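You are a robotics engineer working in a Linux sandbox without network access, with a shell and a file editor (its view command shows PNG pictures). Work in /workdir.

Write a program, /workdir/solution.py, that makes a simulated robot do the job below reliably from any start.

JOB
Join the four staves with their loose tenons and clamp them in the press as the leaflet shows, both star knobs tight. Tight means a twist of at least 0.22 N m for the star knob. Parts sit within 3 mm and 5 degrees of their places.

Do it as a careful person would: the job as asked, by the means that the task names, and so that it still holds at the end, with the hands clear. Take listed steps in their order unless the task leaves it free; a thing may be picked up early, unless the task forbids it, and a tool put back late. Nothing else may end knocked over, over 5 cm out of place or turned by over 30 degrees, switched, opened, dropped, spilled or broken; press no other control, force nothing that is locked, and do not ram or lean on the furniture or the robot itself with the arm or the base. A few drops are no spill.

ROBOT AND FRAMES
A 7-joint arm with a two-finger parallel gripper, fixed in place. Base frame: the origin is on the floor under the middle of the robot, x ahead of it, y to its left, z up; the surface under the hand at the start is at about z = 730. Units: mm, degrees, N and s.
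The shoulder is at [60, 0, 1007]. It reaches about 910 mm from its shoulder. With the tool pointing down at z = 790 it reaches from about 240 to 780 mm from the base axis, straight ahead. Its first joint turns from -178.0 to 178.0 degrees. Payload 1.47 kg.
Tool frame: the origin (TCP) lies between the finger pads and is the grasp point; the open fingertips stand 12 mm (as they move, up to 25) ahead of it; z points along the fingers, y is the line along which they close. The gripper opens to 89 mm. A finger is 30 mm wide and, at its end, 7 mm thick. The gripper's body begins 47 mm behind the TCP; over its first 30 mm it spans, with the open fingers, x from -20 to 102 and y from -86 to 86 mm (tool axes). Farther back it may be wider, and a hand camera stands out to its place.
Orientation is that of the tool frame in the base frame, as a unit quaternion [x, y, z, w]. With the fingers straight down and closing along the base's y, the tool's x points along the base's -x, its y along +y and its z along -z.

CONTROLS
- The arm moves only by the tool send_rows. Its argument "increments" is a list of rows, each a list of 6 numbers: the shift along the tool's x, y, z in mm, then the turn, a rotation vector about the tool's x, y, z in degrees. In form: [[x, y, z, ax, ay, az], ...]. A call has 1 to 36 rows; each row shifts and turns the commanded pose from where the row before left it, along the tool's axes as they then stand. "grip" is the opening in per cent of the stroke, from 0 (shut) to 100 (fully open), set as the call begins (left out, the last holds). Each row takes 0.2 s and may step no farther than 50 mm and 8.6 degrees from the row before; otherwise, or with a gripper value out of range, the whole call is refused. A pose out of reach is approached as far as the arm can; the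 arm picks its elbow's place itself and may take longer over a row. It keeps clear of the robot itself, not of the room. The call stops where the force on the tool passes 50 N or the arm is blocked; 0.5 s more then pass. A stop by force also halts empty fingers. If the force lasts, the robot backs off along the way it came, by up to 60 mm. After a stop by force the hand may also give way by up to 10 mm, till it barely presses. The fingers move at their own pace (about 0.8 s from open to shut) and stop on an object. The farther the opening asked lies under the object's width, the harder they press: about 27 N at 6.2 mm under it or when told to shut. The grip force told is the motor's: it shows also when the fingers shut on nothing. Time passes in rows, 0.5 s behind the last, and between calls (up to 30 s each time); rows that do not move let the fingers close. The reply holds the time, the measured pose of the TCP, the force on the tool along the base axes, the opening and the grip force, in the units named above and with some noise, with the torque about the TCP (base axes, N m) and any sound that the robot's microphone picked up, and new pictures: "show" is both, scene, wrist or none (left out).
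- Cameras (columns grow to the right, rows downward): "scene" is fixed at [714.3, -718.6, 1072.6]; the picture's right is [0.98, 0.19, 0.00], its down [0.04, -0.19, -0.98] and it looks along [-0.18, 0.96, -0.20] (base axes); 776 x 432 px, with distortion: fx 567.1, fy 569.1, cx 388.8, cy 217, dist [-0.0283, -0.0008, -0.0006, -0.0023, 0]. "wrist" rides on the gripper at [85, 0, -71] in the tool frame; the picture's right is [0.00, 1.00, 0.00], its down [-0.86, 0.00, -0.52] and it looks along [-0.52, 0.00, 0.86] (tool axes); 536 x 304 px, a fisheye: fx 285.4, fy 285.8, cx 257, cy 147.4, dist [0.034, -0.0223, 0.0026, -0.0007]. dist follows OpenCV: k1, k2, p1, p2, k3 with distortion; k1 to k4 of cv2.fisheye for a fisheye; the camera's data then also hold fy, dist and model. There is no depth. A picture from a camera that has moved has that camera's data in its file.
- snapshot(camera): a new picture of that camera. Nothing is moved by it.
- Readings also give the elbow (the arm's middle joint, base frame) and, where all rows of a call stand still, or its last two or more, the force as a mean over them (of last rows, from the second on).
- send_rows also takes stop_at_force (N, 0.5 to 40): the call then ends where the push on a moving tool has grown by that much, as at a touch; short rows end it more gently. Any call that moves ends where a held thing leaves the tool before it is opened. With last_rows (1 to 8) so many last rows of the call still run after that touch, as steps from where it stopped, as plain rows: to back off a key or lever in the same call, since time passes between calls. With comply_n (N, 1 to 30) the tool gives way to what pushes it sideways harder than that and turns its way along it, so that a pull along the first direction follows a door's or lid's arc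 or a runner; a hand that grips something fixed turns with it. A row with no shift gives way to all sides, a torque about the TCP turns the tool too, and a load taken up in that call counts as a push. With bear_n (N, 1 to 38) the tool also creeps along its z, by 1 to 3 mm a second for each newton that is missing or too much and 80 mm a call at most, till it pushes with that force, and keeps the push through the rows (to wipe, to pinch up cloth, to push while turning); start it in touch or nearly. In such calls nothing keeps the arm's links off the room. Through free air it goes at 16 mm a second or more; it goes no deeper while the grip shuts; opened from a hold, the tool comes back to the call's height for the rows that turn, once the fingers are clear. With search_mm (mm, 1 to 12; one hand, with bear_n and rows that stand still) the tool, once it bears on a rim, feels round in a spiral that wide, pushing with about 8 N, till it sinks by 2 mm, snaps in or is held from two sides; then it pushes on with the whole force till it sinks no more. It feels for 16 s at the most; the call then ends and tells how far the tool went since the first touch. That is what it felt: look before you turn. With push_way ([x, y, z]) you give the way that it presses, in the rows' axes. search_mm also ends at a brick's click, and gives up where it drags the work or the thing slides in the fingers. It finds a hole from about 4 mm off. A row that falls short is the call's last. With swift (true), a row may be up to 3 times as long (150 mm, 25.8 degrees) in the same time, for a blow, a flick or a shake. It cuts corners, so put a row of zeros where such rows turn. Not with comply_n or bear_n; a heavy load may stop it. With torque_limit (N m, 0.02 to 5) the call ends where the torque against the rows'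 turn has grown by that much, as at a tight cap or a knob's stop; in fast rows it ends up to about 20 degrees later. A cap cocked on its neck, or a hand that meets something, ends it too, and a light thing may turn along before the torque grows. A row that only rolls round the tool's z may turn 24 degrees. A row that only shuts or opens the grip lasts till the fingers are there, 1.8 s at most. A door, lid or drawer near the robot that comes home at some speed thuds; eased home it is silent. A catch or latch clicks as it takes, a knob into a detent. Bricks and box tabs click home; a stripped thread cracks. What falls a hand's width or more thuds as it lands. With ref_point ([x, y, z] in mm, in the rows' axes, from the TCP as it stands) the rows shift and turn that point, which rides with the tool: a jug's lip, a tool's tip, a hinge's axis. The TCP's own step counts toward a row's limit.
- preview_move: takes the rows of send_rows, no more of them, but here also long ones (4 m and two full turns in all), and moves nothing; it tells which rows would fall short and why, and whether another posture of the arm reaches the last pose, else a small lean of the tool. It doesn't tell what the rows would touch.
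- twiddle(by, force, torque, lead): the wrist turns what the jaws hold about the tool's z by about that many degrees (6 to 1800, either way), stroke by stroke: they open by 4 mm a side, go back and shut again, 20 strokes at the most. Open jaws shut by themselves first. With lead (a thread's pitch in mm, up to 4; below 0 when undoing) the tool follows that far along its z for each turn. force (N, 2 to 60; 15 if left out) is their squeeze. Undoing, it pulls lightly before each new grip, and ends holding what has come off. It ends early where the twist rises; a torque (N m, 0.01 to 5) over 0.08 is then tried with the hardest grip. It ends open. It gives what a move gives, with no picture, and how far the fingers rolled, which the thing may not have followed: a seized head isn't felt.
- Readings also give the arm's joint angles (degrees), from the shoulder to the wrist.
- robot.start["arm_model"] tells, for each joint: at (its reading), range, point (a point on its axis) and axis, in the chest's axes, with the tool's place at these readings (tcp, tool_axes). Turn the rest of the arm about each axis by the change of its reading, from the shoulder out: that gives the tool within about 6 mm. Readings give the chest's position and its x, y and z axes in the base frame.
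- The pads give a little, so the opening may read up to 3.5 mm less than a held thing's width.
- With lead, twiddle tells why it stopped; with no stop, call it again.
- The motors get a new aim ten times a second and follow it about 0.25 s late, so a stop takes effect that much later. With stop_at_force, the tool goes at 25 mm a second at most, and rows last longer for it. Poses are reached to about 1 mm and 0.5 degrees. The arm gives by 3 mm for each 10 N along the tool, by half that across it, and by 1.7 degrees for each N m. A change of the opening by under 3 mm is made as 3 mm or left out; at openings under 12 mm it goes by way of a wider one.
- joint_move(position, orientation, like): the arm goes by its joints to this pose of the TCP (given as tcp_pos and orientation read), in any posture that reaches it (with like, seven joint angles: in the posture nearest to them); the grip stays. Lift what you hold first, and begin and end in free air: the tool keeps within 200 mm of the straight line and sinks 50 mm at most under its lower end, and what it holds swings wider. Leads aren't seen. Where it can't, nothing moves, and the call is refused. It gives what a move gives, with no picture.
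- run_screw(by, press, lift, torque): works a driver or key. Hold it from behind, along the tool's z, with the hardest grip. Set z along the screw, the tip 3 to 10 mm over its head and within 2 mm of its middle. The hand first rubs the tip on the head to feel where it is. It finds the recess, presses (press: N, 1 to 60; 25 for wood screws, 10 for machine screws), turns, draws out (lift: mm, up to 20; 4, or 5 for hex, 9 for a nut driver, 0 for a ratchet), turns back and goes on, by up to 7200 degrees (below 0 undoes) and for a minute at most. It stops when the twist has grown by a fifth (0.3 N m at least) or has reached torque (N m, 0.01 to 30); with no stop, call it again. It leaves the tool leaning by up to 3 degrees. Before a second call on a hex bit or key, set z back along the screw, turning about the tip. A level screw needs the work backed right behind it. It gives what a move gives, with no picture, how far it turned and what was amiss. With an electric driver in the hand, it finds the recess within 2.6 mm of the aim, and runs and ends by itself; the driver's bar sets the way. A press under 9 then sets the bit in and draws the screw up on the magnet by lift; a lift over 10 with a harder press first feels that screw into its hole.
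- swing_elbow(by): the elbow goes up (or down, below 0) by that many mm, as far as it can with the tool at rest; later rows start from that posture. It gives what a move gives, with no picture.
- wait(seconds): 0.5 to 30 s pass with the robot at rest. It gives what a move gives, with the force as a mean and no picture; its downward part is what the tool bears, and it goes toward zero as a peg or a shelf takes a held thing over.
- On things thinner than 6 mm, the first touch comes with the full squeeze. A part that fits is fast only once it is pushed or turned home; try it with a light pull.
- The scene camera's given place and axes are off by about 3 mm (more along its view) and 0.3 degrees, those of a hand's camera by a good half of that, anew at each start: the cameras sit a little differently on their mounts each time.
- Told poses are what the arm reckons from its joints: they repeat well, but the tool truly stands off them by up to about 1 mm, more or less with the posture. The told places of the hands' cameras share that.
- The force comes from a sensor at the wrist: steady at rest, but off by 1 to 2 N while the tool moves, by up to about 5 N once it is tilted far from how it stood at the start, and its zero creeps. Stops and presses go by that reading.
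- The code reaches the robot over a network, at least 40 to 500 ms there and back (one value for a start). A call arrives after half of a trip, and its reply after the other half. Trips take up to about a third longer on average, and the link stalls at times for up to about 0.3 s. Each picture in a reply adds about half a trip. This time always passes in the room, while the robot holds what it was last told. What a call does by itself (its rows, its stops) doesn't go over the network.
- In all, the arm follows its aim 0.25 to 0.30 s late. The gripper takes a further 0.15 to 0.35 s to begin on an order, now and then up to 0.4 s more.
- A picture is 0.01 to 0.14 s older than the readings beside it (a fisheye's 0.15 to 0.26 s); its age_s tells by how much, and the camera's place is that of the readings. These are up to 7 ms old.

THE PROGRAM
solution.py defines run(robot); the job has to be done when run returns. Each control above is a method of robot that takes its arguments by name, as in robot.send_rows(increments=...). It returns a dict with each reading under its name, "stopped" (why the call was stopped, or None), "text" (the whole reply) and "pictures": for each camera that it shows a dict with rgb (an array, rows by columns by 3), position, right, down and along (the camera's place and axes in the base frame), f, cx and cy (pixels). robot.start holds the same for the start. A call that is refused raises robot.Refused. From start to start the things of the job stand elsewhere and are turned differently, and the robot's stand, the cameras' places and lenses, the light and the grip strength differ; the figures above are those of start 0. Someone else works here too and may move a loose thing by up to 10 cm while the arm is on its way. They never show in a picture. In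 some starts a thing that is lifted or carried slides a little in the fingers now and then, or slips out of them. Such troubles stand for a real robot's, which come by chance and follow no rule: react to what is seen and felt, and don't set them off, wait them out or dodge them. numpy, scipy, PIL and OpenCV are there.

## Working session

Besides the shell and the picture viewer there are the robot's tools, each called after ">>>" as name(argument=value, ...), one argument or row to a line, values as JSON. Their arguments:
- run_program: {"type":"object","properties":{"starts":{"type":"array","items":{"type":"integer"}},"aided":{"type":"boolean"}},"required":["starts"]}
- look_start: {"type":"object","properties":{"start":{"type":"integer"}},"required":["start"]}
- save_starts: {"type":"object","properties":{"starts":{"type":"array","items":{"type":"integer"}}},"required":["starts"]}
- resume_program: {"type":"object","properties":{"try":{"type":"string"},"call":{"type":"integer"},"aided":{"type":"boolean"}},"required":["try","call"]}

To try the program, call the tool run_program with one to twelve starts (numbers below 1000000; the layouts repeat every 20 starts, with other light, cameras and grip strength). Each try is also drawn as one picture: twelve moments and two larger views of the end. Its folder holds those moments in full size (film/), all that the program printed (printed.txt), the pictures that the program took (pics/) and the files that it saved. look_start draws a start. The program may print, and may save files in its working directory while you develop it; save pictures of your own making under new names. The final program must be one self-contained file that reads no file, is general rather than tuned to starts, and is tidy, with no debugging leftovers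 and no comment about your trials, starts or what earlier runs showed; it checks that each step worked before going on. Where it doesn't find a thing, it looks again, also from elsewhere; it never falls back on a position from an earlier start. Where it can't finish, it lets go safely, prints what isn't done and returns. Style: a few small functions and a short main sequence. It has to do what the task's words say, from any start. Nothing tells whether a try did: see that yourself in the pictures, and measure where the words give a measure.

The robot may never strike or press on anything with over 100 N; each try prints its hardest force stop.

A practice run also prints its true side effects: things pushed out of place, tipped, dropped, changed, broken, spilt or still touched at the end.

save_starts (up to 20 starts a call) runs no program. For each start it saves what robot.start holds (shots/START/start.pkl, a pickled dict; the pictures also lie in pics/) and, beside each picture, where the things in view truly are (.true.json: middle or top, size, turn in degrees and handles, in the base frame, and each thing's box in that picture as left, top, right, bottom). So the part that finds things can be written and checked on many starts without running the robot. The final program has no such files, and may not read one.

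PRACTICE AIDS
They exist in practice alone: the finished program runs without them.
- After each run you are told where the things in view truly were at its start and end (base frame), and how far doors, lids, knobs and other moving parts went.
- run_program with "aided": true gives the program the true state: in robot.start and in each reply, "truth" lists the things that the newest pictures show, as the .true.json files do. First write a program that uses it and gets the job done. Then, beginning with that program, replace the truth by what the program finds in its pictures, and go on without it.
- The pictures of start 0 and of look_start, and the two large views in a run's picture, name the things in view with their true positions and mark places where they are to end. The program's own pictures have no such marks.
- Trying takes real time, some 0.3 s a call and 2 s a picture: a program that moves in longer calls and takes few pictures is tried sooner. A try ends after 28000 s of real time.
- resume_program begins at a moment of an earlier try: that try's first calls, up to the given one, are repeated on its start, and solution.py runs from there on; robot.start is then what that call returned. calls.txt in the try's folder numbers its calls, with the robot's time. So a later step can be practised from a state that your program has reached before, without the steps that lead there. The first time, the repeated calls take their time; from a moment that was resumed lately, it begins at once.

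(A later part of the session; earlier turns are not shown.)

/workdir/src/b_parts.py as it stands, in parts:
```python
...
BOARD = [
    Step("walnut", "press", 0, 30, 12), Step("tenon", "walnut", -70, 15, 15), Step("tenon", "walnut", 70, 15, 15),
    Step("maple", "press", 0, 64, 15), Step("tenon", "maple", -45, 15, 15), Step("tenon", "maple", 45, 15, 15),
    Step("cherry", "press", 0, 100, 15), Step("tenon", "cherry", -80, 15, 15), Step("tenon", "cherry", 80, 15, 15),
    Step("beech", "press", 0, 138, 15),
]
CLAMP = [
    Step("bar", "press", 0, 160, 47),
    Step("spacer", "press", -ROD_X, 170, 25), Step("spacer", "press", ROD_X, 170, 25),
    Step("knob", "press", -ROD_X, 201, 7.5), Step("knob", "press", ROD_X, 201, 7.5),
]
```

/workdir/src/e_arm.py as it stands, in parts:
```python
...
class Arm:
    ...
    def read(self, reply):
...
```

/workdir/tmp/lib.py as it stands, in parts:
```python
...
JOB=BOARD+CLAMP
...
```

```bash
cd /workdir; cat src/f_*.py src/g_*.py
```

```text
# ---------------------------------------------------------------- planning grasps

TRAVEL_HEIGHT = 1025
STRAIGHT_LIFT, HOVER, LOOKOUT = 30, 60, 90
RELEASE = 14
# The ways to put a part down, as (pitch, roll), the handiest first. From a lean it drops flat.
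POSTURES = {"spacer": [(0, 0), (35, 0), (90, 0)], "knob": [(0, 0), (10, 0), (48, 0), (90, 0)],
            "bar": [(0, 0), (0, 51), (0, 90)], "tenon": [(0, 0), (0, 90)], "stave": [(0, 0), (90, 0), (0, 90)]}


class Grasp(NamedTuple):
    """hold is the tool's pose in the frame of the face it comes from; the jaws close along that frame's y."""
    cost: float
    face: np.ndarray
    hold: np.ndarray
    width: float
    opening: float


@cache
def grasps(shape):
    """The ways to take a part between the fingers, the plainest first."""
    if shape.round:
        faces, leans = product((0, 2), range(0, 360, 30)), (0, 10, -10, 20, -20, 30, -30, 45, 55, 65, -65, 80, -80)
        ways = [*product(leans, (0,), (0,), (1, 0.7)), *product(leans[:3], (7, -7), (0,), (1, 0.7))]
    elif shape.long:
        faces, leans = product(range(4), (0, 180)), (0, 8, -8, 16, -16, 24, 32, 45)
        ways = list(product(leans, (0, 20, 40), (0, 8, -8), (1,)))
    else:
        faces, leans = [*product((0, 2), (0, 180)), *product((1, 3), (90, 270))], (0, 8, -8, 16, -16, 24, 32, 45, 55, 62)
        ways = list(product(leans, (0, 9), (0,), (1,)))
    found = []
    for quarter, twist in faces:
        face = shape.face(quarter) @ frame(yaw=twist)
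        _, width, thickness = np.ptp(apply(inv(face), shape.points()), axis=0).round()
        for lean, shift, roll, depth in ways:
            side, beyond = -1 if lean < 0 else 1, max(15 - abs(lean) / 3, 4 - abs(lean) / 9)
            corner = frame(side * beyond + shift, 0, -min(shape.bite * depth, thickness - 1), roll=roll)
            hold = corner @ frame(pitch=180 + lean) @ frame(15 * side, 0, -fingertip(width))
            cost = abs(lean) / 4 + 25 * abs(shift) / shape.length + abs(roll) + 20 * (1 - depth)
            cost += 30 * (shape.round and width > shape.width + 2)
            found += [Grasp(cost, face, hold, width, width + 22), Grasp(cost + 4, face, hold, width, width + 11)]
    return sorted(found, key=lambda grasp: grasp.cost)


def settled(face, hold):
    """The tool's pose in the part's frame, once the jaws have centred the part and turned its sides flat."""
    return face @ frame(hold[0, 3], 0, hold[2, 3], pitch=np.degrees(np.arctan2(hold[0, 2], hold[2, 2])))


def alike(part, pose):
    """A pose of a part, and the others that will do as well."""
    sides = [pose, pose @ part.shape.face(2)] if part.name in EITHER_WAY_UP else [pose]
    return [side @ frame(yaw=yaw) for side in sides for yaw in range(0, 360, 30 if part.shape.round else 180)]


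def resting_poses(part, things):
    """For each posture of a part, its poses on the freest spots of the mat in easy reach."""
    mat, shape = things[0], part.shape
    places = apply(mat.pose, lattice((-380, 380), (-110, 110), (0, 0), spacing=20)[::2])
    strain = np.abs(norm((places - SHOULDER)[:, :2], axis=1) - 470) / 8
    for pitch, roll in POSTURES.get(part.name, POSTURES["stave"]):
        poses = []
        for yaw in range(0, 1 if shape.round and not pitch else 360, 30):
            pose = set_down(shape, frame(yaw=heading(mat.pose[:, 0]) + yaw, pitch=pitch, roll=roll), 0)
            points = places[:, None] + apply(pose, shape.points()[::7])
            free = room(points.reshape(-1, 3), things[1:], 1).reshape(len(places), -1).min(1)
            ease = np.where(free > 12, np.minimum(free, 100) - strain, -np.inf)
            poses.append((ease.max(), frame(*places[ease.argmax()]) @ pose))
        poses.sort(key=score_of, reverse=True)
        yield [same for ease, pose in poses if ease > -np.inf for same in alike(part, pose)]


def drawn_in(arm, pose):
    """The pose, moved toward the robot as far as it takes to reach it and to keep well off the walls."""
    inward = unit((SHOULDER - pose[:3, 3])[:2])
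    poses = (frame(*inward * shift) @ pose for shift in range(0, 300, 20))
    clear = (near for near in poses if room(apply(near, hand_points(STROKE)), arm.walls, 0.4).min() > 30)
    return next((near for near in clear if arm.solve(near) is not None), pose)


def way_up(arm, tool, load):
    """Poses that lead from the tool's up to where hand and load clear everything on the table."""
    rise = TRAVEL_HEIGHT - apply(tool, np.r_[hand_points(0), load])[:, 2].min()
    heights = [STRAIGHT_LIFT, *np.linspace(HOVER, max(rise, HOVER), 5)]
    return [raised(tool, STRAIGHT_LIFT)] + [drawn_in(arm, raised(tool, height)) for height in heights]


def crowding(arm, tool, points, things):
    """How close things come to the arm and to points that ride on the tool; infinite if there is no room."""
    points = apply(tool, points)
    if points[:, 2].min() < TABLE_HEIGHT - 3 or (angles := arm.solve(tool)) is None:
        return np.inf
    joints = arm.chain(angles)[1]
    limbs = np.r_[np.linspace(joints[3], joints[5], 8), np.linspace(joints[6], apply(tool, np.array([0, 0, -247])), 4)]
    from_robot = norm((points - SHOULDER)[:, :2], axis=1).min() - 80
    from_walls = room(points, arm.walls, 1).min() - 8
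    gap = min(room(points, things).min(), room(limbs, things + arm.walls, 1).min() - 58, from_robot, from_walls)
    return np.inf if gap < 2 else max(0, 30 / gap - 3) + max(0, 52 - angles[3]) / 4


def awkwardness(arm, tool, opening, part, hold, things):
    """The cost of taking or leaving a part with the tool at a pose, the way up from there included."""
    hand = hand_points(opening)
    cost = crowding(arm, tool, hand, things)
    if cost < np.inf:
        load = apply(inv(hold), part.shape.points())
        loaded = hand if part.shape.round or part.name == "bar" else np.r_[hand, load]
        cost += max(crowding(arm, pose, loaded if index > 2 else hand, things) for index, pose in enumerate(way_up(arm, tool, load)))
    return cost


def slants(poses, hold):
    """For each pose of a part, the cost of the tool's slant: it should point down, with its jaws closing level."""
    _, across, down, _ = (np.reshape(poses, (-1, 4, 4))[:, 2] @ hold).T
    lean = np.degrees(np.arccos(np.clip(-down, -1, 1)))
    return np.where((lean < 72) & (np.abs(across) < 0.7), 40 * np.abs(across) + np.maximum(lean - 45, 0), np.inf).round()


def easiest_goal(arm, part, hold, width, goals, things):
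    """(cost, pose) of the goal at which a held part is left most easily."""
    best = np.inf, None
    for slant, goal in sorted(zip(slants(goals, hold), goals), key=score_of)[:30]:
        if slant + 0.5 < score_of(best):
            best = min(best, (slant + awkwardness(arm, goal @ hold, width + RELEASE, part, hold, things), goal), key=score_of)
    return best


def easiest_grasp(arm, part, goals, things, limit=120):
    """The grasp with which a part is best taken and brought to one of the goals; None if none costs less than the limit."""
    best = None
    for grasp in grasps(part.shape):
        hold, held = grasp.face @ grasp.hold, settled(grasp.face, grasp.hold)
        cost, least_more = grasp.cost + slants(part.pose, hold)[0], slants(goals, held).min(initial=np.inf)
        if cost + least_more < limit:
            cost += awkwardness(arm, part.pose @ hold, grasp.opening, part, hold, things)
        if cost + least_more < limit:
            cost += score_of(easiest_goal(arm, part, held, grasp.width, goals, things))
            if cost < limit:
                limit, best = cost, grasp
    return best


# ---------------------------------------------------------------- looking around

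LOOSE = ["block", "walnut", "maple", "cherry", "bar", "beech", "spacer", "spacer", "knob", "knob"]
SEEN, SURE = 0.33, 0.55
LIFTS = (0, 22, 44)


def named(things, name):
    return next(thing for thing in things if thing.name == name)


def besides(things, thing):
    return [other for other in things if other is not thing and other.base is not thing]


def place_at(things, thing, pose):
    """Note where a thing is now; what sits in or on it has gone along."""
    riders = [rider for rider in things if rider.base is thing]
    if riders and pose[:3, 0] @ thing.pose[:3, 0] < 0:
        pose = pose @ frame(yaw=180)
    for rider in riders:
        rider.pose = pose @ inv(thing.pose) @ rider.pose
    thing.pose = pose


def with_riders(things, thing):
    """A thing's shape, partly hidden by whatever sits in or on it."""
    shape = thing.shape.joined(*((rider.shape, inv(thing.pose) @ rider.pose) for rider in things if rider.base is thing))
    shape.edges = thing.shape.edges
    return shape


def correct(views, things, thing):
    """Take a thing's exact pose from a close look. Returns whether it was seen where expected."""
    met, pose = refit(views, with_riders(things, thing), thing.pose)
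    if there := met > SEEN and apart(pose, thing.pose) < 8:
        place_at(things, thing, pose)
    return there


def look_down(arm, azimuth, radius):
    low = frame(*SHOULDER[:2], 900, azimuth) @ frame(np.clip(radius, 330, 610), yaw=-90, pitch=210)
    arm.swing(way_up(arm, low, arm.load())[-1])
    return arm.look()


def sweep(arm, radius):
    """Views along an arc over the table, to both sides as far as the mat goes."""
    views, start = [], heading(arm.pose[:3, 3] - SHOULDER)
    step = -20 if start > 0 else 20
    for azimuths in (np.arange(start, 8 * step, step), np.arange(start - step, -8 * step, -step)):
        for azimuth in azimuths:
            views.append(look_down(arm, azimuth, radius))
            if not views[-1].shows_mat and any(view.shows_mat for view in views):
                break
    return views


def look_at(arm, pose, sides=(40, -100)):
    """Views of a place from above, taken so far to its sides."""
    offset = pose[:2, 3] - SHOULDER[:2]
    return [look_down(arm, heading(offset) + np.degrees(side / max(330, norm(offset))), norm(offset)) for side in sides]


def seek(arm, name, others, views, met, pose):
    """The pose of a thing, given the best match so far. While in doubt, look closer, then over the whole table."""
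    for radius in (560, 400, None):
        if met < SURE and pose is not None:
            views += look_at(arm, pose)
            met, pose = find(views[-2:], name, others, pose, LIFTS)
        if met < SURE and radius:
            views += sweep(arm, radius)
            met, pose = find(views, name, others, None, LIFTS)
    expect(met > SEEN, f"the {name} is nowhere to be seen")
    return pose


def locate(arm, things, thing):
    """Look at a thing where it was, and for it if it has gone. Of a stave, also see which way up it is."""
    others, shape, views = besides(things, thing), thing.shape, look_at(arm, thing.pose)
    match = (0, None) if shape.round else refit(views, with_riders(things, thing), thing.pose)
    if score_of(match) < SURE:
        match = max(match, find(views, thing.name, others, thing.pose), key=score_of)
    pose = seek(arm, thing.name, others, views, *match)
    if thing.name in STAVES:
        if abs(pose[2, 2]) < 0.5:
            views += [view for side in (170, -170) for view in look_at(arm, pose @ frame(z=side), (-30,))]
        if darkness_of_holes(views, shape, pose @ shape.face(2)) > darkness_of_holes(views, shape, pose) + 0.05:
            pose = pose @ shape.face(2)
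    place_at(things, thing, pose)
    return views


def calibrate(arm, press):
    """Find how the camera sits on its mount from views of the press from both ends, far and near."""
    views = []
    for end in (press.pose, press.pose @ frame(yaw=180)):
        high, level, low = end @ frame(30, 0, 268, pitch=210), end @ frame(0, 0, 268, pitch=180), end @ frame(0, 0, 100, pitch=180)
        if arm.solve(low) is not None:
            for pose in (high, level):
                arm.swing(drawn_in(arm, pose))
                views.append(arm.look())
            expect(refit(views[-2:], press.shape, press.pose)[0] > SEEN, "the press is not where it was seen")
            arm.go(low)
            views.append(arm.look())
            arm.go(drawn_in(arm, level))
    spread = [5, 5, 2, 0.01, 0.01, 2, 3, 3, 3, 0.3, 0.3, 0.3]
    met, pose, correction = fit(views, press.shape, press.pose, spread, (8, 6, 4, 3, 2, 2, 2))
    expect(met > 0.45, "the views of the press do not agree")
    press.pose, arm.mount = pose, arm.mount @ correction
    return correction


def survey(arm, things):
    """Find everything on the table."""
    views = sweep(arm, 500)
    mat = find_mat(views)
    things[:], arm.walls = [mat, *find_leaflet(views, mat)], [Thing("sill", mat.pose @ SILL_FROM_MAT)]
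    for name in ["press"] + LOOSE:
        things.append(Thing(name, seek(arm, name, things, views, *find(views, name, things))))
        if name == "press":
            correction = calibrate(arm, things[-1])
            for view in views:
                view.camera = view.camera @ correction
            mat.pose[2, 3] = things[-1].pose[2, 3] - things[-1].shape.height
            mat.pose = refit(views, mat.shape, mat.pose)[1]
    block = named(things, "block")
    things += [Thing("tenon", block.pose @ socket, block) for socket in SOCKETS]


def locate_press(arm, things):
    """Look for the press around where it was. Returns the views."""
    press = named(things, "press")
    views, shape = look_at(arm, press.pose, (130, -170)), with_riders(things, press)
    match = refit(views, shape, press.pose)
    if score_of(match) < SURE:
        guesses = (press.pose @ frame(x, y, yaw=yaw) for x, y, yaw in product(range(-100, 101, 25), range(-110, 111, 11), (-4, 4)))
        rough = best_of(fit(views, shape, guess, [15, 8, 0.1, 0.001, 0.001, 4], (12, 8, 5, 3)) for guess in guesses)
        match = refit(views, shape, rough)
    expect(score_of(match) > SEEN, "the press is nowhere to be seen")
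    place_at(things, press, match[1])
    return views


def watch_press(arm, things):
    """See from beside the press, past whatever is in the hand, where exactly it stands. Returns the views."""
    press, poses = named(things, "press"), []
    for end in (press.pose, press.pose @ frame(yaw=180)):
        aside = -130 * np.sign(end[:2, 1] @ end[:2, 3])
        poses.append(way_up(arm, end @ frame(-70, aside, pitch=180), arm.load())[-1])
    arm.swing(min(poses, key=lambda pose: (arm.solve(pose) is None, -pose[:3, 0] @ arm.pose[:3, 0])))
    views = [arm.look()]
    return views if correct(views, things, press) else locate_press(arm, things)
```

```bash
cd /workdir; cat src/h_*.py; cat tmp/dev.py
```

```text
# ---------------------------------------------------------------- handling the parts

NUDGES = np.array(sorted(product(range(-2, 3), range(-2, 3), (0, 1, -1)), key=norm)[:31]) * [1.2, 0.9, 0.4]
THREAD_PITCH, THREAD_TRAVEL = 1.25, 7.5
CLOSING_TORQUE = 0.35
FAR_OUT = 770


def descend(arm, tool, **options):
    """Come down from the travelling height to hover over a pose of the tool."""
    way, hover = way_up(arm, tool, arm.load()), drawn_in(arm, raised(tool, HOVER if arm.part else LOOKOUT))
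    if arm.part and arm.part.shape.long and arm.pose[:3, 2] @ tool[:3, 2] < 0.8:
        arm.go(drawn_in(arm, raised(arm.pose, HOVER)))
    arm.swing(way[-1])
    arm.go(*(pose for pose in way[-2::-1] if pose[2, 3] > hover[2, 3]), hover, **options)


def ascend(arm):
    if apply(arm.pose, np.r_[hand_points(0), arm.load()])[:, 2].min() < TRAVEL_HEIGHT - 20:
        arm.go(*way_up(arm, arm.pose, arm.load()))


def close_on(arm, things, part, grasp):
    """Check the part's place from close by, and shut the fingers on it. Returns the tool's pose in its frame."""
    descend(arm, part.pose @ grasp.face @ grasp.hold, grip=100 * grasp.opening / STROKE)
    landmark = part.base if part.name == "tenon" and part.base else part
    expect(correct([arm.look()], things, landmark), f"the {landmark.name} is not where it was seen")
    tool = part.pose @ grasp.face @ grasp.hold
    arm.go(*way_up(arm, tool, arm.load())[2::-1])
    arm.glide(tool, step=5, stop_at_force=8)
    expect(apart(arm.pose, tool) < 3, f"the fingers were held up over the {part.name}")
    arm.grip(0)
    expect(abs(arm.opening - grasp.width) < 3, f"the fingers did not close on the {part.name} properly")
    return settled(grasp.face, inv(part.pose @ grasp.face) @ arm.pose)


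def take(arm, things, part, grasp):
    arm.hold, arm.part = close_on(arm, things, part, grasp), part
    arm.glide(raised(arm.pose, 20), step=7)
    ascend(arm)
    part.base = None


def carry(arm, things, goals):
    """Bring the held part over the handiest of some goals. Returns that goal, or None if the hand fits at none."""
    part = arm.part
    goal = easiest_goal(arm, part, arm.hold, round(arm.opening), goals, besides(things, part))[1]
    if goal is not None:
        part.pose = goal
        descend(arm, goal @ arm.hold)
    return goal


def let_go(arm):
    """Open the fingers, draw them back and rise until the part shows below them."""
    arm.part = None
    arm.grip(arm.opening + RELEASE)
    back = arm.pose @ frame(z=-25)
    arm.go(back, *way_up(arm, back, arm.load())[:3])


def set_aside(arm, things):
    """Put the held part down on the mat, in the handiest posture that the hold allows."""
    part = arm.part
    expect(any(carry(arm, things, goals) is not None for goals in resting_poses(part, besides(things, part))),
           f"there is no place to put the {part.name} down")
    arm.glide(raised(part.pose @ arm.hold, -6), step=4, stop_at_force=5)
    let_go(arm)
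    ascend(arm)


def touch(arm, tool, start, end, force):
    """Lower the held part gently, between two heights of the tool over a pose. Returns the height at which it rests."""
    above = raised(tool, start)
    arm.glide(raised(arm.pose, max(0, (above - arm.pose)[2, 3])), above, step=2.5)
    arm.glide(raised(tool, end), step=1.5, stop_at_force=force)
    return (arm.pose - tool)[2, 3]


def feel_round(arm):
    """Bear down on the held part and move it round until it sinks."""
    arm.send([STILL] * 3, bear_n=10, search_mm=4, push_way=(-arm.pose[2, :3]).tolist())
    arm.aim = arm.pose


def find_way_in(arm, goal, rim):
    """Try at and around a goal until the held part sinks past the rim. Returns whether it did.

    The bar is touched more lightly than it takes to tip it in the fingers: tipped, it would lock on a rod.
    """
    tips = arm.part.name == "bar"
    for count, (x, y, yaw) in enumerate(NUDGES):
        height = touch(arm, goal @ frame(x, y, yaw=yaw) @ arm.hold, rim + 5, rim - 7, 1.5 if tips else 2.5)
        if height < rim - 5.5 and not (tips and arm.stopped):
            return True
        if count % 7 == 6 and len(arm.part.shape.holes_below) < 2:
            feel_round(arm)
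            if (arm.pose - goal @ arm.hold)[2, 3] < rim - 5:
                return True
    return False


def push_home(arm, level):
    """Push the held part on until the tool is down to a level, working it loose where it sticks."""
    for attempt in range(7):
        gap = arm.pose[2, 3] - level
        if gap > 3 and attempt in (2, 4, 5):
            feel_round(arm)
        elif gap > 1.5:
            arm.glide(raised(arm.pose, -gap - 1), step=2, stop_at_force=5)
    expect(arm.pose[2, 3] - level < 4, f"the {arm.part.name} did not go all the way in")


def seat(arm, goal, depth):
    """Feel how high the rim of the held part's place is, find the way in and push the part home."""
    tool = goal @ arm.hold
    rim = touch(arm, tool @ frame(y=6), depth + 12, depth - 10, 2.5)
    if abs(rim - depth) > 2.5:
        rim = touch(arm, tool @ frame(y=6), rim + 5, depth - 10, 7)
    expect(rim > depth - 9 and find_way_in(arm, goal, rim), f"the {arm.part.name} found no way in")
    push_home(arm, tool[2, 3] + rim - depth)


def goal_of(things, step):
    return named(things, step.landmark).pose @ frame(step.x, 0, step.z)


def confirm(views, things, part, step):
    """Whether a part is seen in its place in the press; if so, it belongs to the press from now on."""
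    press, goal = named(things, "press"), goal_of(things, step)
    if part.name == "knob":
        goal = frame(*goal[:3, 3], heading(part.pose[:, 0]))
    met, pose = refit(views, part.shape, goal)
    if fills_hole(views, goal) if part.name == "tenon" else met > SEEN and apart(pose, goal) < 3.5:
        part.pose, part.base = goal, press
    return part.base is press


def install(arm, things, part, step):
    """Fit the held part, let go of it and see that it sits in its place."""
    views = watch_press(arm, things)
    goal = carry(arm, things, alike(part, goal_of(things, step)))
    expect(goal is not None, f"the hand cannot bring the {part.name} to its place")
    turn = inv(goal_of(things, step)) @ goal
    correct(views + [arm.look()], things, named(things, step.landmark))
    seat(arm, goal_of(things, step) @ turn, step.depth)
    let_go(arm)
    views = [arm.look()]
    ascend(arm)
    expect(confirm(views, things, part, step), f"the {part.name} does not sit in its place")


def rearrange(arm, things, part):
    """Move a part that lies awkwardly, so that it lies handier. If it is hemmed in, move a neighbour instead."""
    points = apply(part.pose, part.shape.points())
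    loose = [(room(points, [thing], 1).min(), thing) for thing in things if thing.shape.bite and not thing.base and thing is not part]
    for thing in [part] + [thing for gap, thing in sorted(loose, key=score_of) if gap < 70]:
        if thing is not part:
            locate(arm, things, thing)
        others = besides(things, thing)
        for goals in resting_poses(thing, others):
            if grasp := easiest_grasp(arm, thing, goals, others):
                take(arm, things, thing, grasp)
                return set_aside(arm, things)
    raise Trouble(f"the hand cannot get at the {part.name}")


def draw_near(arm, things):
    """Fetch the parts that lie far out, while the arm still gets past the press to them."""
    for part in things:
        if part.shape.bite and not part.base and norm((part.pose[:3, 3] - SHOULDER)[:2]) > FAR_OUT:
            locate(arm, things, part)
            rearrange(arm, things, part)


def assemble(arm, things, step):
    """Fetch the part of a step and fit it."""
    press = named(things, "press")
    loose = [thing for thing in things if thing.name == step.part and thing.base is not press]
    part = min(loose, key=lambda thing: apart(thing.pose, goal_of(things, step)))
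    if apart(part.pose, goal_of(things, step)) < 45:
        locate_press(arm, things)
        if confirm(look_at(arm, part.pose), things, part, step):
            return
    for _ in range(5):
        if not part.base or not fills_hole(locate(arm, things, part.base), part.pose):
            part.base = None
            locate(arm, things, part)
        goals = alike(part, goal_of(things, step)) if abs(part.pose[2, 2]) > 0.96 or not part.shape.round else []
        if grasp := easiest_grasp(arm, part, goals, besides(things, part), 40):
            take(arm, things, part, grasp)
            return install(arm, things, part, step)
        rearrange(arm, things, part)
    raise Trouble(f"the {part.name} does not come to lie handily")


def stroke(arm, knob, hold, travel):
    """Turn the gripped knob as far as the wrist goes, or down by so much. Returns whether it came tight."""
    start = arm.angles[6]
    count = 3 * min(int((170 - start) / 60), 1 + int(6 * travel / THREAD_PITCH))
    rows = [[0, 0, 1, 0, 0, 0]] + [[0, 0, THREAD_PITCH / 18, 0, 0, 20]] * count + [[0, 0, -1, 0, 0, 0], STILL]
    arm.send(rows, torque_limit=CLOSING_TORQUE)
    arm.aim, sunk = arm.pose, THREAD_PITCH * (arm.angles[6] - start) / 360
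    knob.pose = frame(*knob.pose[:3, 3] - [0, 0, sunk], heading((arm.pose @ inv(hold))[:, 0]))
    return "torque" in arm.stopped


def screw_down(arm, things, step, travel):
    """Turn a knob until it is so far down its rod, or tight. Returns whether it is tight, and how far down it is."""
    watch_press(arm, things)
    goal = goal_of(things, step)
    knob = min((thing for thing in things if thing.name == "knob"), key=lambda thing: apart(thing.pose, goal))
    plain = [(arm.solve(knob.pose @ grasp.face @ grasp.hold), grasp) for grasp in grasps(knob.shape) if grasp.cost == 0]
    hold = close_on(arm, things, knob, min(plain, key=lambda pair: np.inf if pair[0] is None else pair[0][6])[1])
    first, wrist, level = arm.pose, arm.angles[6], knob.pose[2, 3]
    while not (tight := stroke(arm, knob, hold, travel - (goal - knob.pose)[2, 3])) and (goal - knob.pose)[2, 3] < travel:
        arm.grip(knob.shape.length + RELEASE)
        arm.send([[0, 0, 0, 0, 0, -20]] * round((arm.angles[6] - wrist) / 20) + [STILL])
        arm.aim = arm.pose
        arm.go(raised(first, knob.pose[2, 3] - level))
        arm.grip(0)
    if not tight:
        arm.glide(raised(arm.pose, 4), step=1, stop_at_force=3)
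    on_thread, down = bool(arm.stopped), (goal - knob.pose)[2, 3]
    arm.grip(knob.shape.length + RELEASE)
    ascend(arm)
    if not on_thread:
        knob.pose = raised(knob.pose, down)
        raise Trouble("a knob has not taken its thread")
    return tight, down


def run_down(arm, things, step):
    """Bring a knob nearly onto its spacer, so that tightening the other one cannot lever the bar up."""
    screw_down(arm, things, step, THREAD_TRAVEL - 1)


def tighten(arm, things, step):
    tight, down = screw_down(arm, things, step, THREAD_TRAVEL + 3)
    expect(tight and down > THREAD_TRAVEL - 3, "a knob is not down and tight")


def free_hand(arm, things):
    """Bring the hand up, empty; a part that it holds is put down on the mat."""
    if arm.squeezing and not arm.part:
        arm.grip(arm.opening + RELEASE)
    ascend(arm)
    if arm.part:
        set_aside(arm, things)


def persevere(arm, things, task, *details):
    """Carry out a task, taking it up again after trouble. Returns whether it is done."""
    for _ in range(8):
        try:
            free_hand(arm, things)
            task(arm, things, *details)
            return True
        except (Trouble, arm.robot.Refused) as trouble:
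            print(trouble)
            arm.aim = arm.pose
    with suppress(Trouble, arm.robot.Refused):
        free_hand(arm, things)
    return False


def run(robot):
    arm, things = Arm(robot), []
    left, right = CLAMP[-2:]
    tasks = [(survey,), *((assemble, step) for step in BOARD), (draw_near,), *((assemble, step) for step in CLAMP),
             (run_down, right), *((tighten, step) for step in (left, right) * 2)]
    while tasks and persevere(arm, things, *tasks[0]):
        tasks.pop(0)
    for task, *steps in tasks:
        print("not done:", task.__name__, *(step.part for step in steps))


# ================================================================ DEV ONLY
import pickle, time, traceback, builtins
np.set_printoptions(precision=1, suppress=True, linewidth=200)
_LOG = open("log.txt", "w")
_NAME = {'walnut stave':'walnut','maple stave':'maple','cherry stave':'cherry','beech stave':'beech','clamp bar':'bar','nylon spacer':'spacer','star knob':'knob','panel press':'press','tenon block':'block','loose tenon':'tenon'}
class _S: arm = None; things = None; n = 0; truth = None; call = 0; t = 0; depth = 0
def log(*a): builtins.print(*a, file=_LOG, flush=True)
def print(*a): log("PRINT", *a); builtins.print(f"[{_S.call}]", *a)
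def _p(pose): return f"{pose[:3,3]} y{heading(pose[:,0]):.1f} t{tilt(pose):.1f}"
def _true(name, pose):
    c = apply(pose, np.array([0, 0, -SHAPES[name].height / 2]))
    ts = [t for t in _S.truth or [] if _NAME.get(t['name']) == name]
    if not ts: return "T-"
    t = min(ts, key=lambda t: norm(c - t['centre']))
    return f"T{t['centre']} y{t['yaw']} t{t['tilt']} d(local){pose[:3,:3].T @ (t['centre'] - c)}"
class _Proxy:
    def __init__(s, robot): s._r = robot; s.start = robot.start; s.Refused = robot.Refused; pickle.dump(robot.start, open("start.pkl", "wb"))
    def __getattr__(s, name):
        def call(**k):
            _S.call += 1
            try: o = getattr(s._r, name)(**k)
            except Exception as e: log(_S.call, name, "EXC", e); raise
            if o.get("truth") is not None: _S.truth = o["truth"]
            if name == "snapshot":
                a = _S.arm; pic = dict(o["pictures"][k["camera"]]); pic.update(tool=a.pose, opening=a.opening, truth=o.get("truth"), mount=a.mount, hold=a.hold if a.part else None, held=a.part and a.part.name, tcp=a.pose[:3,3], R=a.pose[:3,:3])
                pickle.dump(pic, open(f"s{_S.call:04d}.pkl", "wb")); log(f"  {_S.call} snap", *([a.part.name, _true(a.part.name, a.pose @ inv(a.hold))] if a.part else []))
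            else:
                ex = [l for l in o['text'].split('\n') if l and l.split(':')[0] not in ('time','tcp_pos','orientation','ft_force','moment','opening','finger_force','joint angles','elbow','chest position','chest axes',"joints allow a turn about the tool's z of", "stopped")]
                opts = {x: y for x, y in k.items() if x not in ('increments', 'position', 'orientation', 'like', 'seconds', 'push_way')}
                err = np.array(o['tcp_pos']) - _S.arm.aim[:3, 3] if _S.arm else ''
                if name != "wait" or ex: log(f"  {_S.call} {name[:4]}{len(k.get('increments', '')) or ''} {opts or ''} t{o['time']:.0f} {o['tcp_pos']} e{err} F{o['ft_force']} M{o['moment']} op{o['opening']} J3 {o['joint angles'][2]} J7 {o['joint angles'][6]}", o['stopped'] or '', *ex)
            return o
        return call
def _wrap(name, say):
    f = globals()[name]
    def g(*a, **k):
        t0 = time.process_time()
        r = f(*a, **k); s = say(r, *a, **k)
        if s: log(f"{name}: {s} ({time.process_time()-t0:.1f}s)")
        return r
    globals()[name] = g
def _enter(name, say):
    f = globals()[name]
    def g(*a, **k):
        log(f"> {name} {say(*a, **k)} @call {_S.call}"); return f(*a, **k)
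    globals()[name] = g
_shape_name = lambda shape: next(n for n, s in SHAPES.items() if s.colour is shape.colour)
_find0 = find
def find(*a, **k):
    _S.depth += 1
    try: return _find0(*a, **k)
    finally: _S.depth -= 1
_wrap("find", lambda r, views, name, *a: f"{name} " + ("None" if r[1] is None else f"met {r[0]:.2f} " + _p(r[1]) + " " + _true(name, r[1])))
_wrap("refit", lambda r, views, shape, guess: not _S.depth and f"{_shape_name(shape)} met {r[0]:.2f} {_p(r[1])} moved {to_row(inv(guess) @ r[1])[[0,1,2,5]]} {_true(_shape_name(shape), r[1])}")
_wrap("easiest_grasp", lambda r, arm, part, *a: "None" if r is None else f"cost {r.cost:.1f} face {r.face[:3,2].round()} lean {180-tilt(r.hold):.0f} at {r.hold[:3,3]} open {r.opening:.0f}")
_wrap("calibrate", lambda r, arm, press: f"{to_row(r).round(2).tolist()} {_p(press.pose)} {_true('press', press.pose)}")
_wrap("darkness_of_holes", lambda r, *a: abs(r) < 0.1 and f"{r:.2f}")
_enter("locate", lambda arm, things, thing: thing.name)
_enter("seat", lambda arm, goal, depth: f"{arm.part.name} tool goal {(goal @ arm.hold)[:3,3]}")
_wrap("touch", lambda r, arm, tool, *a, **k: f"{r:.1f} off {to_row(inv(tool) @ arm.pose)[[0,1,5]]}")
_enter("set_aside", lambda *a: "")
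_persevere0 = persevere
def persevere(arm, things, task, *a):
    log(f"==== {task.__name__} {a} @call {_S.call}")
    pickle.dump((arm.mount, [(t.name, t.pose, things.index(t.base) if t.base else None) for t in things]), open(f"state{_S.call:04d}.pkl", "wb"))
    return _persevere0(arm, things, task, *a)
_init0 = Arm.__init__
def _init(s, robot): _init0(s, robot); _S.arm = s
Arm.__init__ = _init
_run0 = run
def run(robot):
    try: _run0(_Proxy(robot)); log("END")
    except Exception as e: log(traceback.format_exc()); builtins.print("CRASH", _S.call, repr(e))
```

```bash
cd /workdir/tmp; cat mock.py; cat p10.py; cat p9.py; cat p6.py; cat p8.py; cat lib.py
```

```text
import lib,p1
from p1 import *
import random
class Mock:
    class Refused(Exception): pass
    def __init__(s,n): s.start=pickle.load(open(f'/workdir/shots/{n%20}/start.pkl','rb')); s.pose=rigid(Rotation.from_quat(s.start['orientation']).as_matrix(),s.start['tcp_pos']); s.op=89; s.n=0; s.w=0; s.turn=0
    def reply(s,stop=None):
        s.n+=1; a=s.arm.solve(s.pose)
        if a is None: print('unreachable',s.pose[:3,3]); a=s.arm.angles
        return dict(orientation=Rotation.from_matrix(s.pose[:3,:3]).as_quat(),tcp_pos=s.pose[:3,3],opening=s.op,finger_force=27*(s.g==0),stopped=stop,**{'joint angles':a})
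    g=100; seat=None; lim=[4100,200,0,0,0,0]
    def wait(s,seconds): return s.reply()
    def joint_move(s,position,orientation,like): s.pose=rigid(Rotation.from_quat(orientation).as_matrix(),position); return s.reply()
    def send_rows(s,increments,grip=None,**k):
        assert len(increments)<=36,len(increments)
        if grip is not None: s.g=grip; s.op=max(grip*.89,s.w if grip==0 else 0)
        for r in increments:
            assert norm(r[:3])<=50 and (norm(r[3:])<=8.6 or r[3:5]==[0,0]),r
            s.pose=s.pose@from_row(np.array(r,float))
            if 'torque_limit' in k:
                s.turn+=r[5]
                if s.turn>s.lim[0]: s.turn=0; s.lim.pop(0); return s.reply('torque grew')
        if k.get('stop_at_force')==3: s.pose=raised(s.pose,-4); return s.reply('force')
        if k.get('stop_at_force') and s.arm.part and s.seat:
            tool,depth=s.seat; d=to_row(inv(tool)@s.pose); h=(s.pose-tool)[2,3]
            floor=depth if k['stop_at_force']!=5 and (abs(d[1])>4 or random.random()<.6) else 0
            if h<floor: s.pose=raised(s.pose,floor-h); return s.reply('force')
        if 'bear_n' in k and random.random()<.5: s.pose=raised(s.pose,-7); return s.reply('sank')
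        return s.reply()
n=int(sys.argv[1]); things=world(n); r=Mock(n); arm=r.arm=Arm(r)
arm.walls=[Thing('sill',things[0].pose@SILL_FROM_MAT)]
s0=lib.seat
def st(arm,goal,depth):
    r.seat=goal@arm.hold,depth
    try: s0(arm,goal,depth)
    finally: r.seat=None
lib.seat=st
class VV: camera=np.eye(4); shows_mat=True
Arm.look=lambda s:VV
lib.refit=lambda v,s,g:(.8,g); lib.find=lambda v,n,o,a=None,l=0:(.8,a); lib.fills_hole=lambda v,p:True; lib.darkness_of_holes=lambda *a:0
c0=lib.close_on
def c(arm,things,part,grasp): r.w=grasp.width; return c0(arm,things,part,grasp)
lib.close_on=c
if len(sys.argv)>2:
    m=named(things,'maple'); m.pose=set_down(m.shape,m.pose@frame(roll=float(sys.argv[2])),740)
    t=things[-1]; t.base=None; t.pose=set_down(t.shape,things[0].pose@frame(150,-60,yaw=40,roll=90),740)
    b=named(things,'bar'); b.pose=set_down(b.shape,b.pose@frame(roll=90),740)
e0=lib.easiest_grasp
def e(arm,part,*a):
    t0=time.time(); g=e0(arm,part,*a)
    if not g or g.cost>3: print('  ',part.name,f't{tilt(part.pose):.0f}',g and f'lean {180-tilt(g.hold):.0f} cost {g.cost:.0f} w{g.width}',f'{time.time()-t0:.1f}s')
    return g
lib.easiest_grasp=e
for task in [*((assemble,s) for s in JOB),(run_down,JOB[-1]),*((tighten,s) for s in JOB[-2:]*2)]:
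    if not persevere(arm,things,*task): print('FAILED',task)
print(r.n,'calls',[round(t.pose[2,3],1) for t in things if t.name=='knob'])
from p8 import *
def why2(arm,things,part,n=12):
    others=besides(things,part); out=[]
    for g in grasps(part.shape):
        hold=g.face@g.hold; tool=part.pose@hold
        if slants(part.pose,hold)[0]==np.inf: continue
        a=arm.solve(tool); P=apply(tool,hand_points(g.opening))
        if a is None: out.append((-1,f'lean {180-tilt(g.hold):.0f} unreachable')); continue
        J=arm.chain(a)[1]; limbs=np.r_[np.linspace(J[3],J[5],8),np.linspace(J[6],apply(tool,np.array([0,0,-247])),4)]
        h=min((room(P,[t]).min(),t.name) for t in others); l=min((room(limbs,[t],1).min()-58,t.name) for t in others)
        aw=awkwardness(arm,tool,g.opening,part,hold,others) if min(h[0],l[0])>=2 else np.inf
        tiers=[score_of(easiest_goal(arm,part,settled(g.face,g.hold),g.width,goals,others)) for goals in G] if aw<np.inf else ''
        out.append((min(h[0],l[0]),f'lean {180-tilt(g.hold):.0f} tool tilt {180-tilt(tool):.0f} camz {tool[2,0]:.2f} c{g.cost:.0f} s{slants(part.pose,hold)[0]} op{g.opening} hand {h[0]:.0f} {h[1]} limb {l[0]:.0f} {l[1]} aw {aw:.0f} {tiers}'))
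    print('\n'.join(s for _,s in sorted(out,reverse=True)[:n]))
run='019_start305'; arm,things=setup(run,590); part=[t for t in things if t.name=='spacer' and not t.base][0]
part.pose=find([VS(snap(run,n)) for n in (600,603)],'spacer',besides(things,part),frame(340,100,740),LIFTS)[1]
G=list(resting_poses(part,besides(things,part))); why2(arm,things,part)
arm,things=setup('019_start318',692); press=named(things,'press'); part=[t for t in things if t.name=='spacer'][0]
part.pose=set_down(part.shape,press.pose@frame(417,95,yaw=-22,pitch=90),740); print(part.pose[:3,3],named(things,'block').pose[:3,3]); G=list(resting_poses(part,besides(things,part))); why2(arm,things,part,5)
from p6 import *
import p8,io,contextlib,re
def steps(run):
    return [(int(m[2]),m[1]) for l in open(f'/workdir/runs/{run}/log.txt') if (m:=re.match(r"==== assemble \(Step\(part='(\w+)'.*@call (\d+)",l))]
def trial(seed):
    cv2.setNumThreads(1); rng=np.random.default_rng(seed); run='019_start3'+rng.choice(['00','03','11','15','18'])
    S=steps(run); name=sys.argv[1]; k=rng.choice([i for i,(n,p) in enumerate(S) if p==name or (name=='stave' and p in STAVES)]); arm,things=setup(run,S[k][0]+1); step=JOB[k]; press=named(things,'press')
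    part=min((t for t in things if t.name==step.part and t.base is not press),key=lambda t:apart(t.pose,goal_of(things,step))); part.base=None; others=besides(things,part); mat=things[0]
    start=part.pose[:3,3].copy()
    for _ in range(500):
        near=rng.random()<.5
        c=start[:2]+rng.normal(0,25,2) if near else apply(press.pose,np.array([rng.uniform(-220,220),rng.uniform(-170,110),0]))[:2]
        yaw=heading(part.pose[:,0])+rng.normal(0,8) if near and part.shape.long else heading(press.pose[:,0])+rng.normal(0,15) if part.shape.long else rng.uniform(0,360)
        if part.shape.round: o=frame(yaw=yaw,pitch=rng.choice([0,90,180]) if name=='spacer' else rng.choice([0,180,45,180]))
        else: o=frame(yaw=yaw,roll=90 if name=='tenon' else rng.choice([0,90,-90,90,180]))
        p=set_down(part.shape,frame(*c)@o,0); lv=ground(apply(p,part.shape.points()),others)
        if np.ptp(lv)>1: continue
        p=raised(p,lv[0]+.01)
        if room(apply(raised(p,1),part.shape.points()),others,1).min()>.5 and lv[0]<790: break
    part.pose=p; o=io.StringIO(); t0=time.time()
    with contextlib.redirect_stdout(o): ok=p8.chain(arm,things,part,step)
    q=apply(inv(press.pose),p[:3,3])
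    return ok,f'{seed} {run[-3:]} {part.name} at {q.round()} tilt {tilt(p):.0f} yaw {heading((inv(press.pose)@p)[:,0 if not part.shape.round else 2]):.0f} moves {o.getvalue().count("move")} {time.time()-t0:.0f}s',o.getvalue().count("move")
if __name__=='__main__':
    with Pool(2) as P: R=P.map(trial,range(int(sys.argv[2])),1)
    print(sys.argv[1],sum(bool(r[0]) for r in R),'/',len(R),'moves',np.bincount([r[2] for r in R if r[0]])); [print('  ',r[1]) for r in R if not r[0]]
from p1 import *
def setup(run,n):
    r=R(); r.start=pickle.load(open(f'/workdir/runs/{run}/start.pkl','rb')); arm=Arm(r)
    things=state(run,n); arm.walls=[Thing('sill',things[0].pose@SILL_FROM_MAT)]
    return arm,things
def why(arm,things,part,lim=60):
    others=besides(things,part); out=[]
    for g in grasps(part.shape):
        hold=g.face@g.hold; tool=part.pose@hold
        if slants(part.pose,hold)[0]==np.inf: continue
        a=arm.solve(tool); P=apply(tool,hand_points(g.opening))
        if a is None: continue
        line=f'lean {180-tilt(g.hold):.0f} dir {heading(tool[:,2]):.0f} c{g.cost:.0f} s{slants(part.pose,hold)[0]} z{P[:,2].min():.0f} J4 {round(a[3])} J7 {round(a[6])} wall {room(P,arm.walls,1).min():.0f} things {room(P,others).min():.0f} c{crowding(arm,tool,hand_points(g.opening),others):.0f}'
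        for w in way_up(arm,tool,np.zeros((0,3))): line+=f' | {apart(w,raised(tool,(w-tool)[2,3])):.0f} {crowding(arm,w,hand_points(g.opening),others):.0f}'
        out.append(line)
    print('\n'.join(out[:lim]))
if __name__=='__main__':
    arm,things=setup('019_start319',410); part=[t for t in things if t.name=='spacer']; part=max(part,key=lambda t:t.pose[0,3]); print(part.pose[:3,3],[(t.name,t.pose[:3,3]) for t in things if t.name in('block','knob','leaflet')])
    why(arm,things,part,30)
from p6 import *
def fix(things):
    for t in things:
        if t.name=='leaflet': pass
    return things
def chain(arm,things,part,step):
    for k in range(6):
        others=besides(things,part); t0=time.time()
        goals=alike(part,goal_of(things,step)) if abs(part.pose[2,2])>.96 or not part.shape.round else []
        if g:=easiest_grasp(arm,part,goals,others,40): print('  direct',g.cost); return True
        points = apply(part.pose, part.shape.points())
        loose = [(room(points, [thing], 1).min(), thing) for thing in things if thing.shape.bite and not thing.base and thing is not part]
        def go():
          for thing in [part] + [thing for gap, thing in sorted(loose, key=score_of) if gap < 70]:
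            others=besides(things,thing)
            for tier,goals in enumerate(resting_poses(thing,others)):
                if g:=easiest_grasp(arm,thing,goals,others):
                    b,goal=easiest_goal(arm,thing,settled(g.face,g.hold),g.width,goals,others)
                    print('  move',thing.name,'tier',tier,f'lean {180-tilt(g.hold):.0f} w{g.width} c{g.cost:.0f} b{b:.0f}',goal[:3,3],f'{time.time()-t0:.1f}s'); thing.pose=goal
                    if (thing.name,tier) in (('spacer',1),('knob',1),('bar',1)): thing.pose=frame(*goal[:2,3],740+thing.shape.height,heading(goal[:,0]))
                    return True
        if not go(): print('  STUCK'); return False
if __name__=='__main__':
    run='019_start305'; arm,things=setup(run,590); part=[t for t in things if t.name=='spacer' and not t.base][0]
    for ns in ((594,597),(600,603),range(606,650,3)):
        met,p=find([VS(snap(run,n)) for n in ns],'spacer',besides(things,part),frame(340,100,740) if len(ns)==2 else None,LIFTS); print(met,p[:3,3],tilt(p))
        if len(ns)==2 and met>.4: part.pose=p
    chain(arm,things,part,JOB[12])
    run='019_start312'; arm,things=setup(run,60); part=named(things,'walnut')
    met,part.pose=find([VS(snap(run,n)) for n in (70,73)],'walnut',besides(things,part),part.pose); chain(arm,things,part,JOB[0])
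    run='019_start319'; arm,things=setup(run,361); part=max([t for t in things if t.name=='spacer'],key=lambda t:t.pose[0,3]); part.pose=frame(*part.pose[:3,3],heading(part.pose[:3,3]-SHOULDER)); chain(arm,things,part,JOB[12])
import sys,glob; sys.path.insert(0,'/workdir/tmp')
from data import *
exec(''.join(open(f).read() for f in sorted(glob.glob('/workdir/src/[a-z]_*.py'))))
np.set_printoptions(precision=2,suppress=True,linewidth=200)
JOB=BOARD+CLAMP
NAME={'walnut stave':'walnut','maple stave':'maple','cherry stave':'cherry','beech stave':'beech','clamp bar':'bar','nylon spacer':'spacer','star knob':'knob','panel press':'press','tenon block':'block','loose tenon':'tenon','striped board parts board':'mat','striped board leaflet':'leaflet'}
def tpose(t):
    z=782 if t['name']=='panel press' else t['foot_top_z'][1]
    if t['tilt']>10: z=t['centre'][2]
    return frame(*t['centre'][:2],z,t['yaw'])
def toolof(c): return rigid(c['R'],c['tcp'])
def fingers(c):
    w=c['opening']/2; g=np.array(list(product(np.linspace(-17,17,3),(-1,22),np.linspace(-45,15+max(0,(89-2*w)/4),5))))
    return [apply(toolof(c),(g+[0,w,0])*[1,s,1]) for s in(1,-1)]
def camof(c): return rigid(np.transpose([c[k] for k in('right','down','along')]),c['position'])
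def OV(c,hid,mount):
    v=View(c,camof(c)@mount)
    for h in hid: v.hide(h)
    return v
def V(c): return OV(c,fingers(c),np.eye(4))
def draw(c,items,mount=np.eye(4),k=3,crop=None):
    v=OV(c,[],np.eye(4)); im=cv2.resize(c['rgb'],None,fx=k,fy=k,interpolation=cv2.INTER_CUBIC); im=(255*(im/255)**.7).astype(np.uint8)
    for shape,pose in items:
        M=inv(v.camera@mount if norm(mount[:3,3])<20 else c['tool']@mount)@pose; P,T,A,B=shape.edges.transpose(1,0,2); r=P-inv(M)[:3,3]; seen=np.minimum((r*A).sum(1),(r*B).sum(1))<0
        q=(v.pixels(apply(M,P[seen]))+.5)*k-.5
        for x,y in q: cv2.circle(im,(int(x*16),int(y*16)),16,(255,0,0),-1,cv2.LINE_AA,4)
    if crop:
        x,y=q.mean(0).astype(int); im=cv2.getRectSubPix(im,(crop,crop),(float(x),float(y)))
    return im
def save(ims,n=3,f='a'):
    ims=list(ims)
    while len(ims)%n: ims.append(ims[0]*0)
    cv2.imwrite(f'/workdir/tmp/{f}.png',np.vstack([np.hstack(ims[i:i+n]) for i in range(0,len(ims),n)])[:,:,::-1])
_M={}
def mountof(s):
    if s not in _M:
        P0=tpose([t for t in truth(s) if t['name']=='panel press'][0])
        vs=[V(pic(s,n)) for n in('c00','c01','c02','c10','c11','c12')] if s in NEW else [V(c) for c in views(s)]
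        _M[s]=fit(vs,SHAPES['press'],P0,[5,5,2,.01,.01,2,2,2,2,.2,.2,.2] if s in NEW else [.7,.7,.5,.01,.01,.1,2,2,2,.2,.2,.2],(8,6,4,3,2,2,2))[2]
    return _M[s]
def VM(s,c):
    v=V(c); v.camera=v.camera@mountof(s); return v
def snap(run,n): return pickle.load(open(f'/workdir/runs/{run}/s{n:04d}.pkl','rb'))
def snaps(run): return sorted(int(f[-8:-4]) for f in glob.glob(f'/workdir/runs/{run}/s[0-9]*.pkl'))
def state(run,n):
    k=max(int(f[-8:-4]) for f in glob.glob(f'/workdir/runs/{run}/state*.pkl') if int(f[-8:-4])<n)
    mount,L=pickle.load(open(f'/workdir/runs/{run}/state{k:04d}.pkl','rb')); th=[Thing(l[0],l[1]) for l in L]
    for t,l in zip(th,L): t.base=th[l[2]] if l[2] is not None else None
    return th
_RM={}
def runmount(run):
    if run not in _RM:
        ns=snaps(run); m=snap(run,ns[-1])['mount']
        if norm(m[:3,3])<20:
            P=named(state(run,130),'press').pose
            cs=[c for c in(snap(run,n) for n in ns if n<60) if norm(apply(inv(P),c['tool'][:3,3])[:2]*[1,6])<40]
            m0=inv(cs[0]['tool'])@camof(cs[0])
            m=m0@fit([VS(c,m0) for c in cs],SHAPES['press'],P,[5,5,2,.01,.01,2,3,3,3,.3,.3,.3],(8,6,4,3,2,2,2))[2]
        _RM[run]=m
    return _RM[run]
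def VS(c,mount=None,load=True):
    w=c['opening']; finger=lattice((-17,17),(w/2-1,w/2+22),(-45,fingertip(w)+2)); hid=[apply(c['tool'],finger*[1,s,1]) for s in(1,-1)]
    if c['held'] and load: hid.append(apply(c['tool'],apply(inv(c['hold']),SHAPES[c['held']].points())*[1,1.2,1]))
    v=View(c,c['tool']@(c['mount'] if mount is None else mount))
    for h in hid: v.hide(h)
    return v
def tr(c,name,pose):
    ts=[t for t in c['truth'] if NAME.get(t['name'])==name]
    if not ts: return None
    m=apply(pose,np.array([0,0,-SHAPES[name].height/2])); t=min(ts,key=lambda t:norm(m-t['centre']))
    d=pose[:3,:3].T@(t['centre']-m)
    if name=='press': d[2]-=93
    return np.r_[d,(t['yaw']-heading(pose[:,0])+90)%180-90]
```

```bash
cd /workdir/tmp; python - <<'E'
import re
s=open('mock.py').read()
s=s.replace("for task in [*((assemble,s) for s in JOB),(run_down","for task in [*((assemble,s) for s in BOARD),(draw_near,),*((assemble,s) for s in CLAMP),(run_down")
open('mock.py','w').write(s)
E
(time python mock.py 100) 2>&1 | tail -20; (python mock.py 138) 2>&1 | tail -20; python p10.py 2>&1 | tail -20
```

```text
   knob t0 lean 45 cost 11 w37.0 2.3s
451 calls [np.float64(975.5), np.float64(975.3)]

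real	0m13.153s
user	0m13.246s
sys	0m0.088s
   bar t0 lean 0 cost 3 w32.0 0.3s
   spacer t90 None 0.1s
   spacer t90 None 0.1s
   spacer t90 lean 80 cost 20 w24.0 0.8s
   spacer t35 None 0.1s
   spacer t0 lean 30 cost 8 w24.0 2.4s
525 calls [np.float64(975.3), np.float64(975.5)]
lean 80 tool tilt 31 camz 0.15 c30 s20.0 op35.0 hand 0 cherry limb 54 bar aw inf 
lean 80 tool tilt 31 camz 0.15 c30 s20.0 op35.0 hand 0 cherry limb 20 bar aw inf 
lean 80 tool tilt 31 camz 0.15 c26 s20.0 op46.0 hand 0 cherry limb 54 bar aw inf 
lean 80 tool tilt 31 camz 0.15 c26 s20.0 op46.0 hand 0 cherry limb 20 bar aw inf 
lean 80 tool tilt 31 camz 0.15 c24 s20.0 op35.0 hand 0 cherry limb 52 bar aw inf 
lean 80 tool tilt 31 camz 0.15 c24 s20.0 op35.0 hand 0 cherry limb 18 bar aw inf 
lean 80 tool tilt 31 camz 0.15 c20 s20.0 op46.0 hand 0 cherry limb 52 bar aw inf 
lean 80 tool tilt 31 camz 0.15 c20 s20.0 op46.0 hand 0 cherry limb 18 bar aw inf 
lean 80 tool tilt 31 camz -0.15 c30 s20.0 op35.0 hand 0 mat limb 54 bar aw inf 
lean 80 tool tilt 31 camz -0.15 c30 s20.0 op35.0 hand 0 mat limb 20 bar aw inf 
lean 80 tool tilt 31 camz -0.15 c26 s20.0 op46.0 hand 0 mat limb 54 bar aw inf 
lean 80 tool tilt 31 camz -0.15 c26 s20.0 op46.0 hand 0 mat limb 20 bar aw inf 
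[832.22  79.32 752.  ] [702.89 130.5  757.49]
lean 80 tool tilt 31 camz 0.15 c30 s20.0 op35.0 hand 0 mat limb 91 block aw inf 
lean 80 tool tilt 31 camz 0.15 c30 s20.0 op35.0 hand 0 block limb 66 bar aw inf 
lean 80 tool tilt 31 camz 0.15 c26 s20.0 op46.0 hand 0 mat limb 91 block aw inf 
lean 80 tool tilt 31 camz 0.15 c26 s20.0 op46.0 hand 0 block limb 66 bar aw inf 
lean 80 tool tilt 31 camz 0.15 c24 s20.0 op35.0 hand 0 mat limb 90 block aw inf 
```

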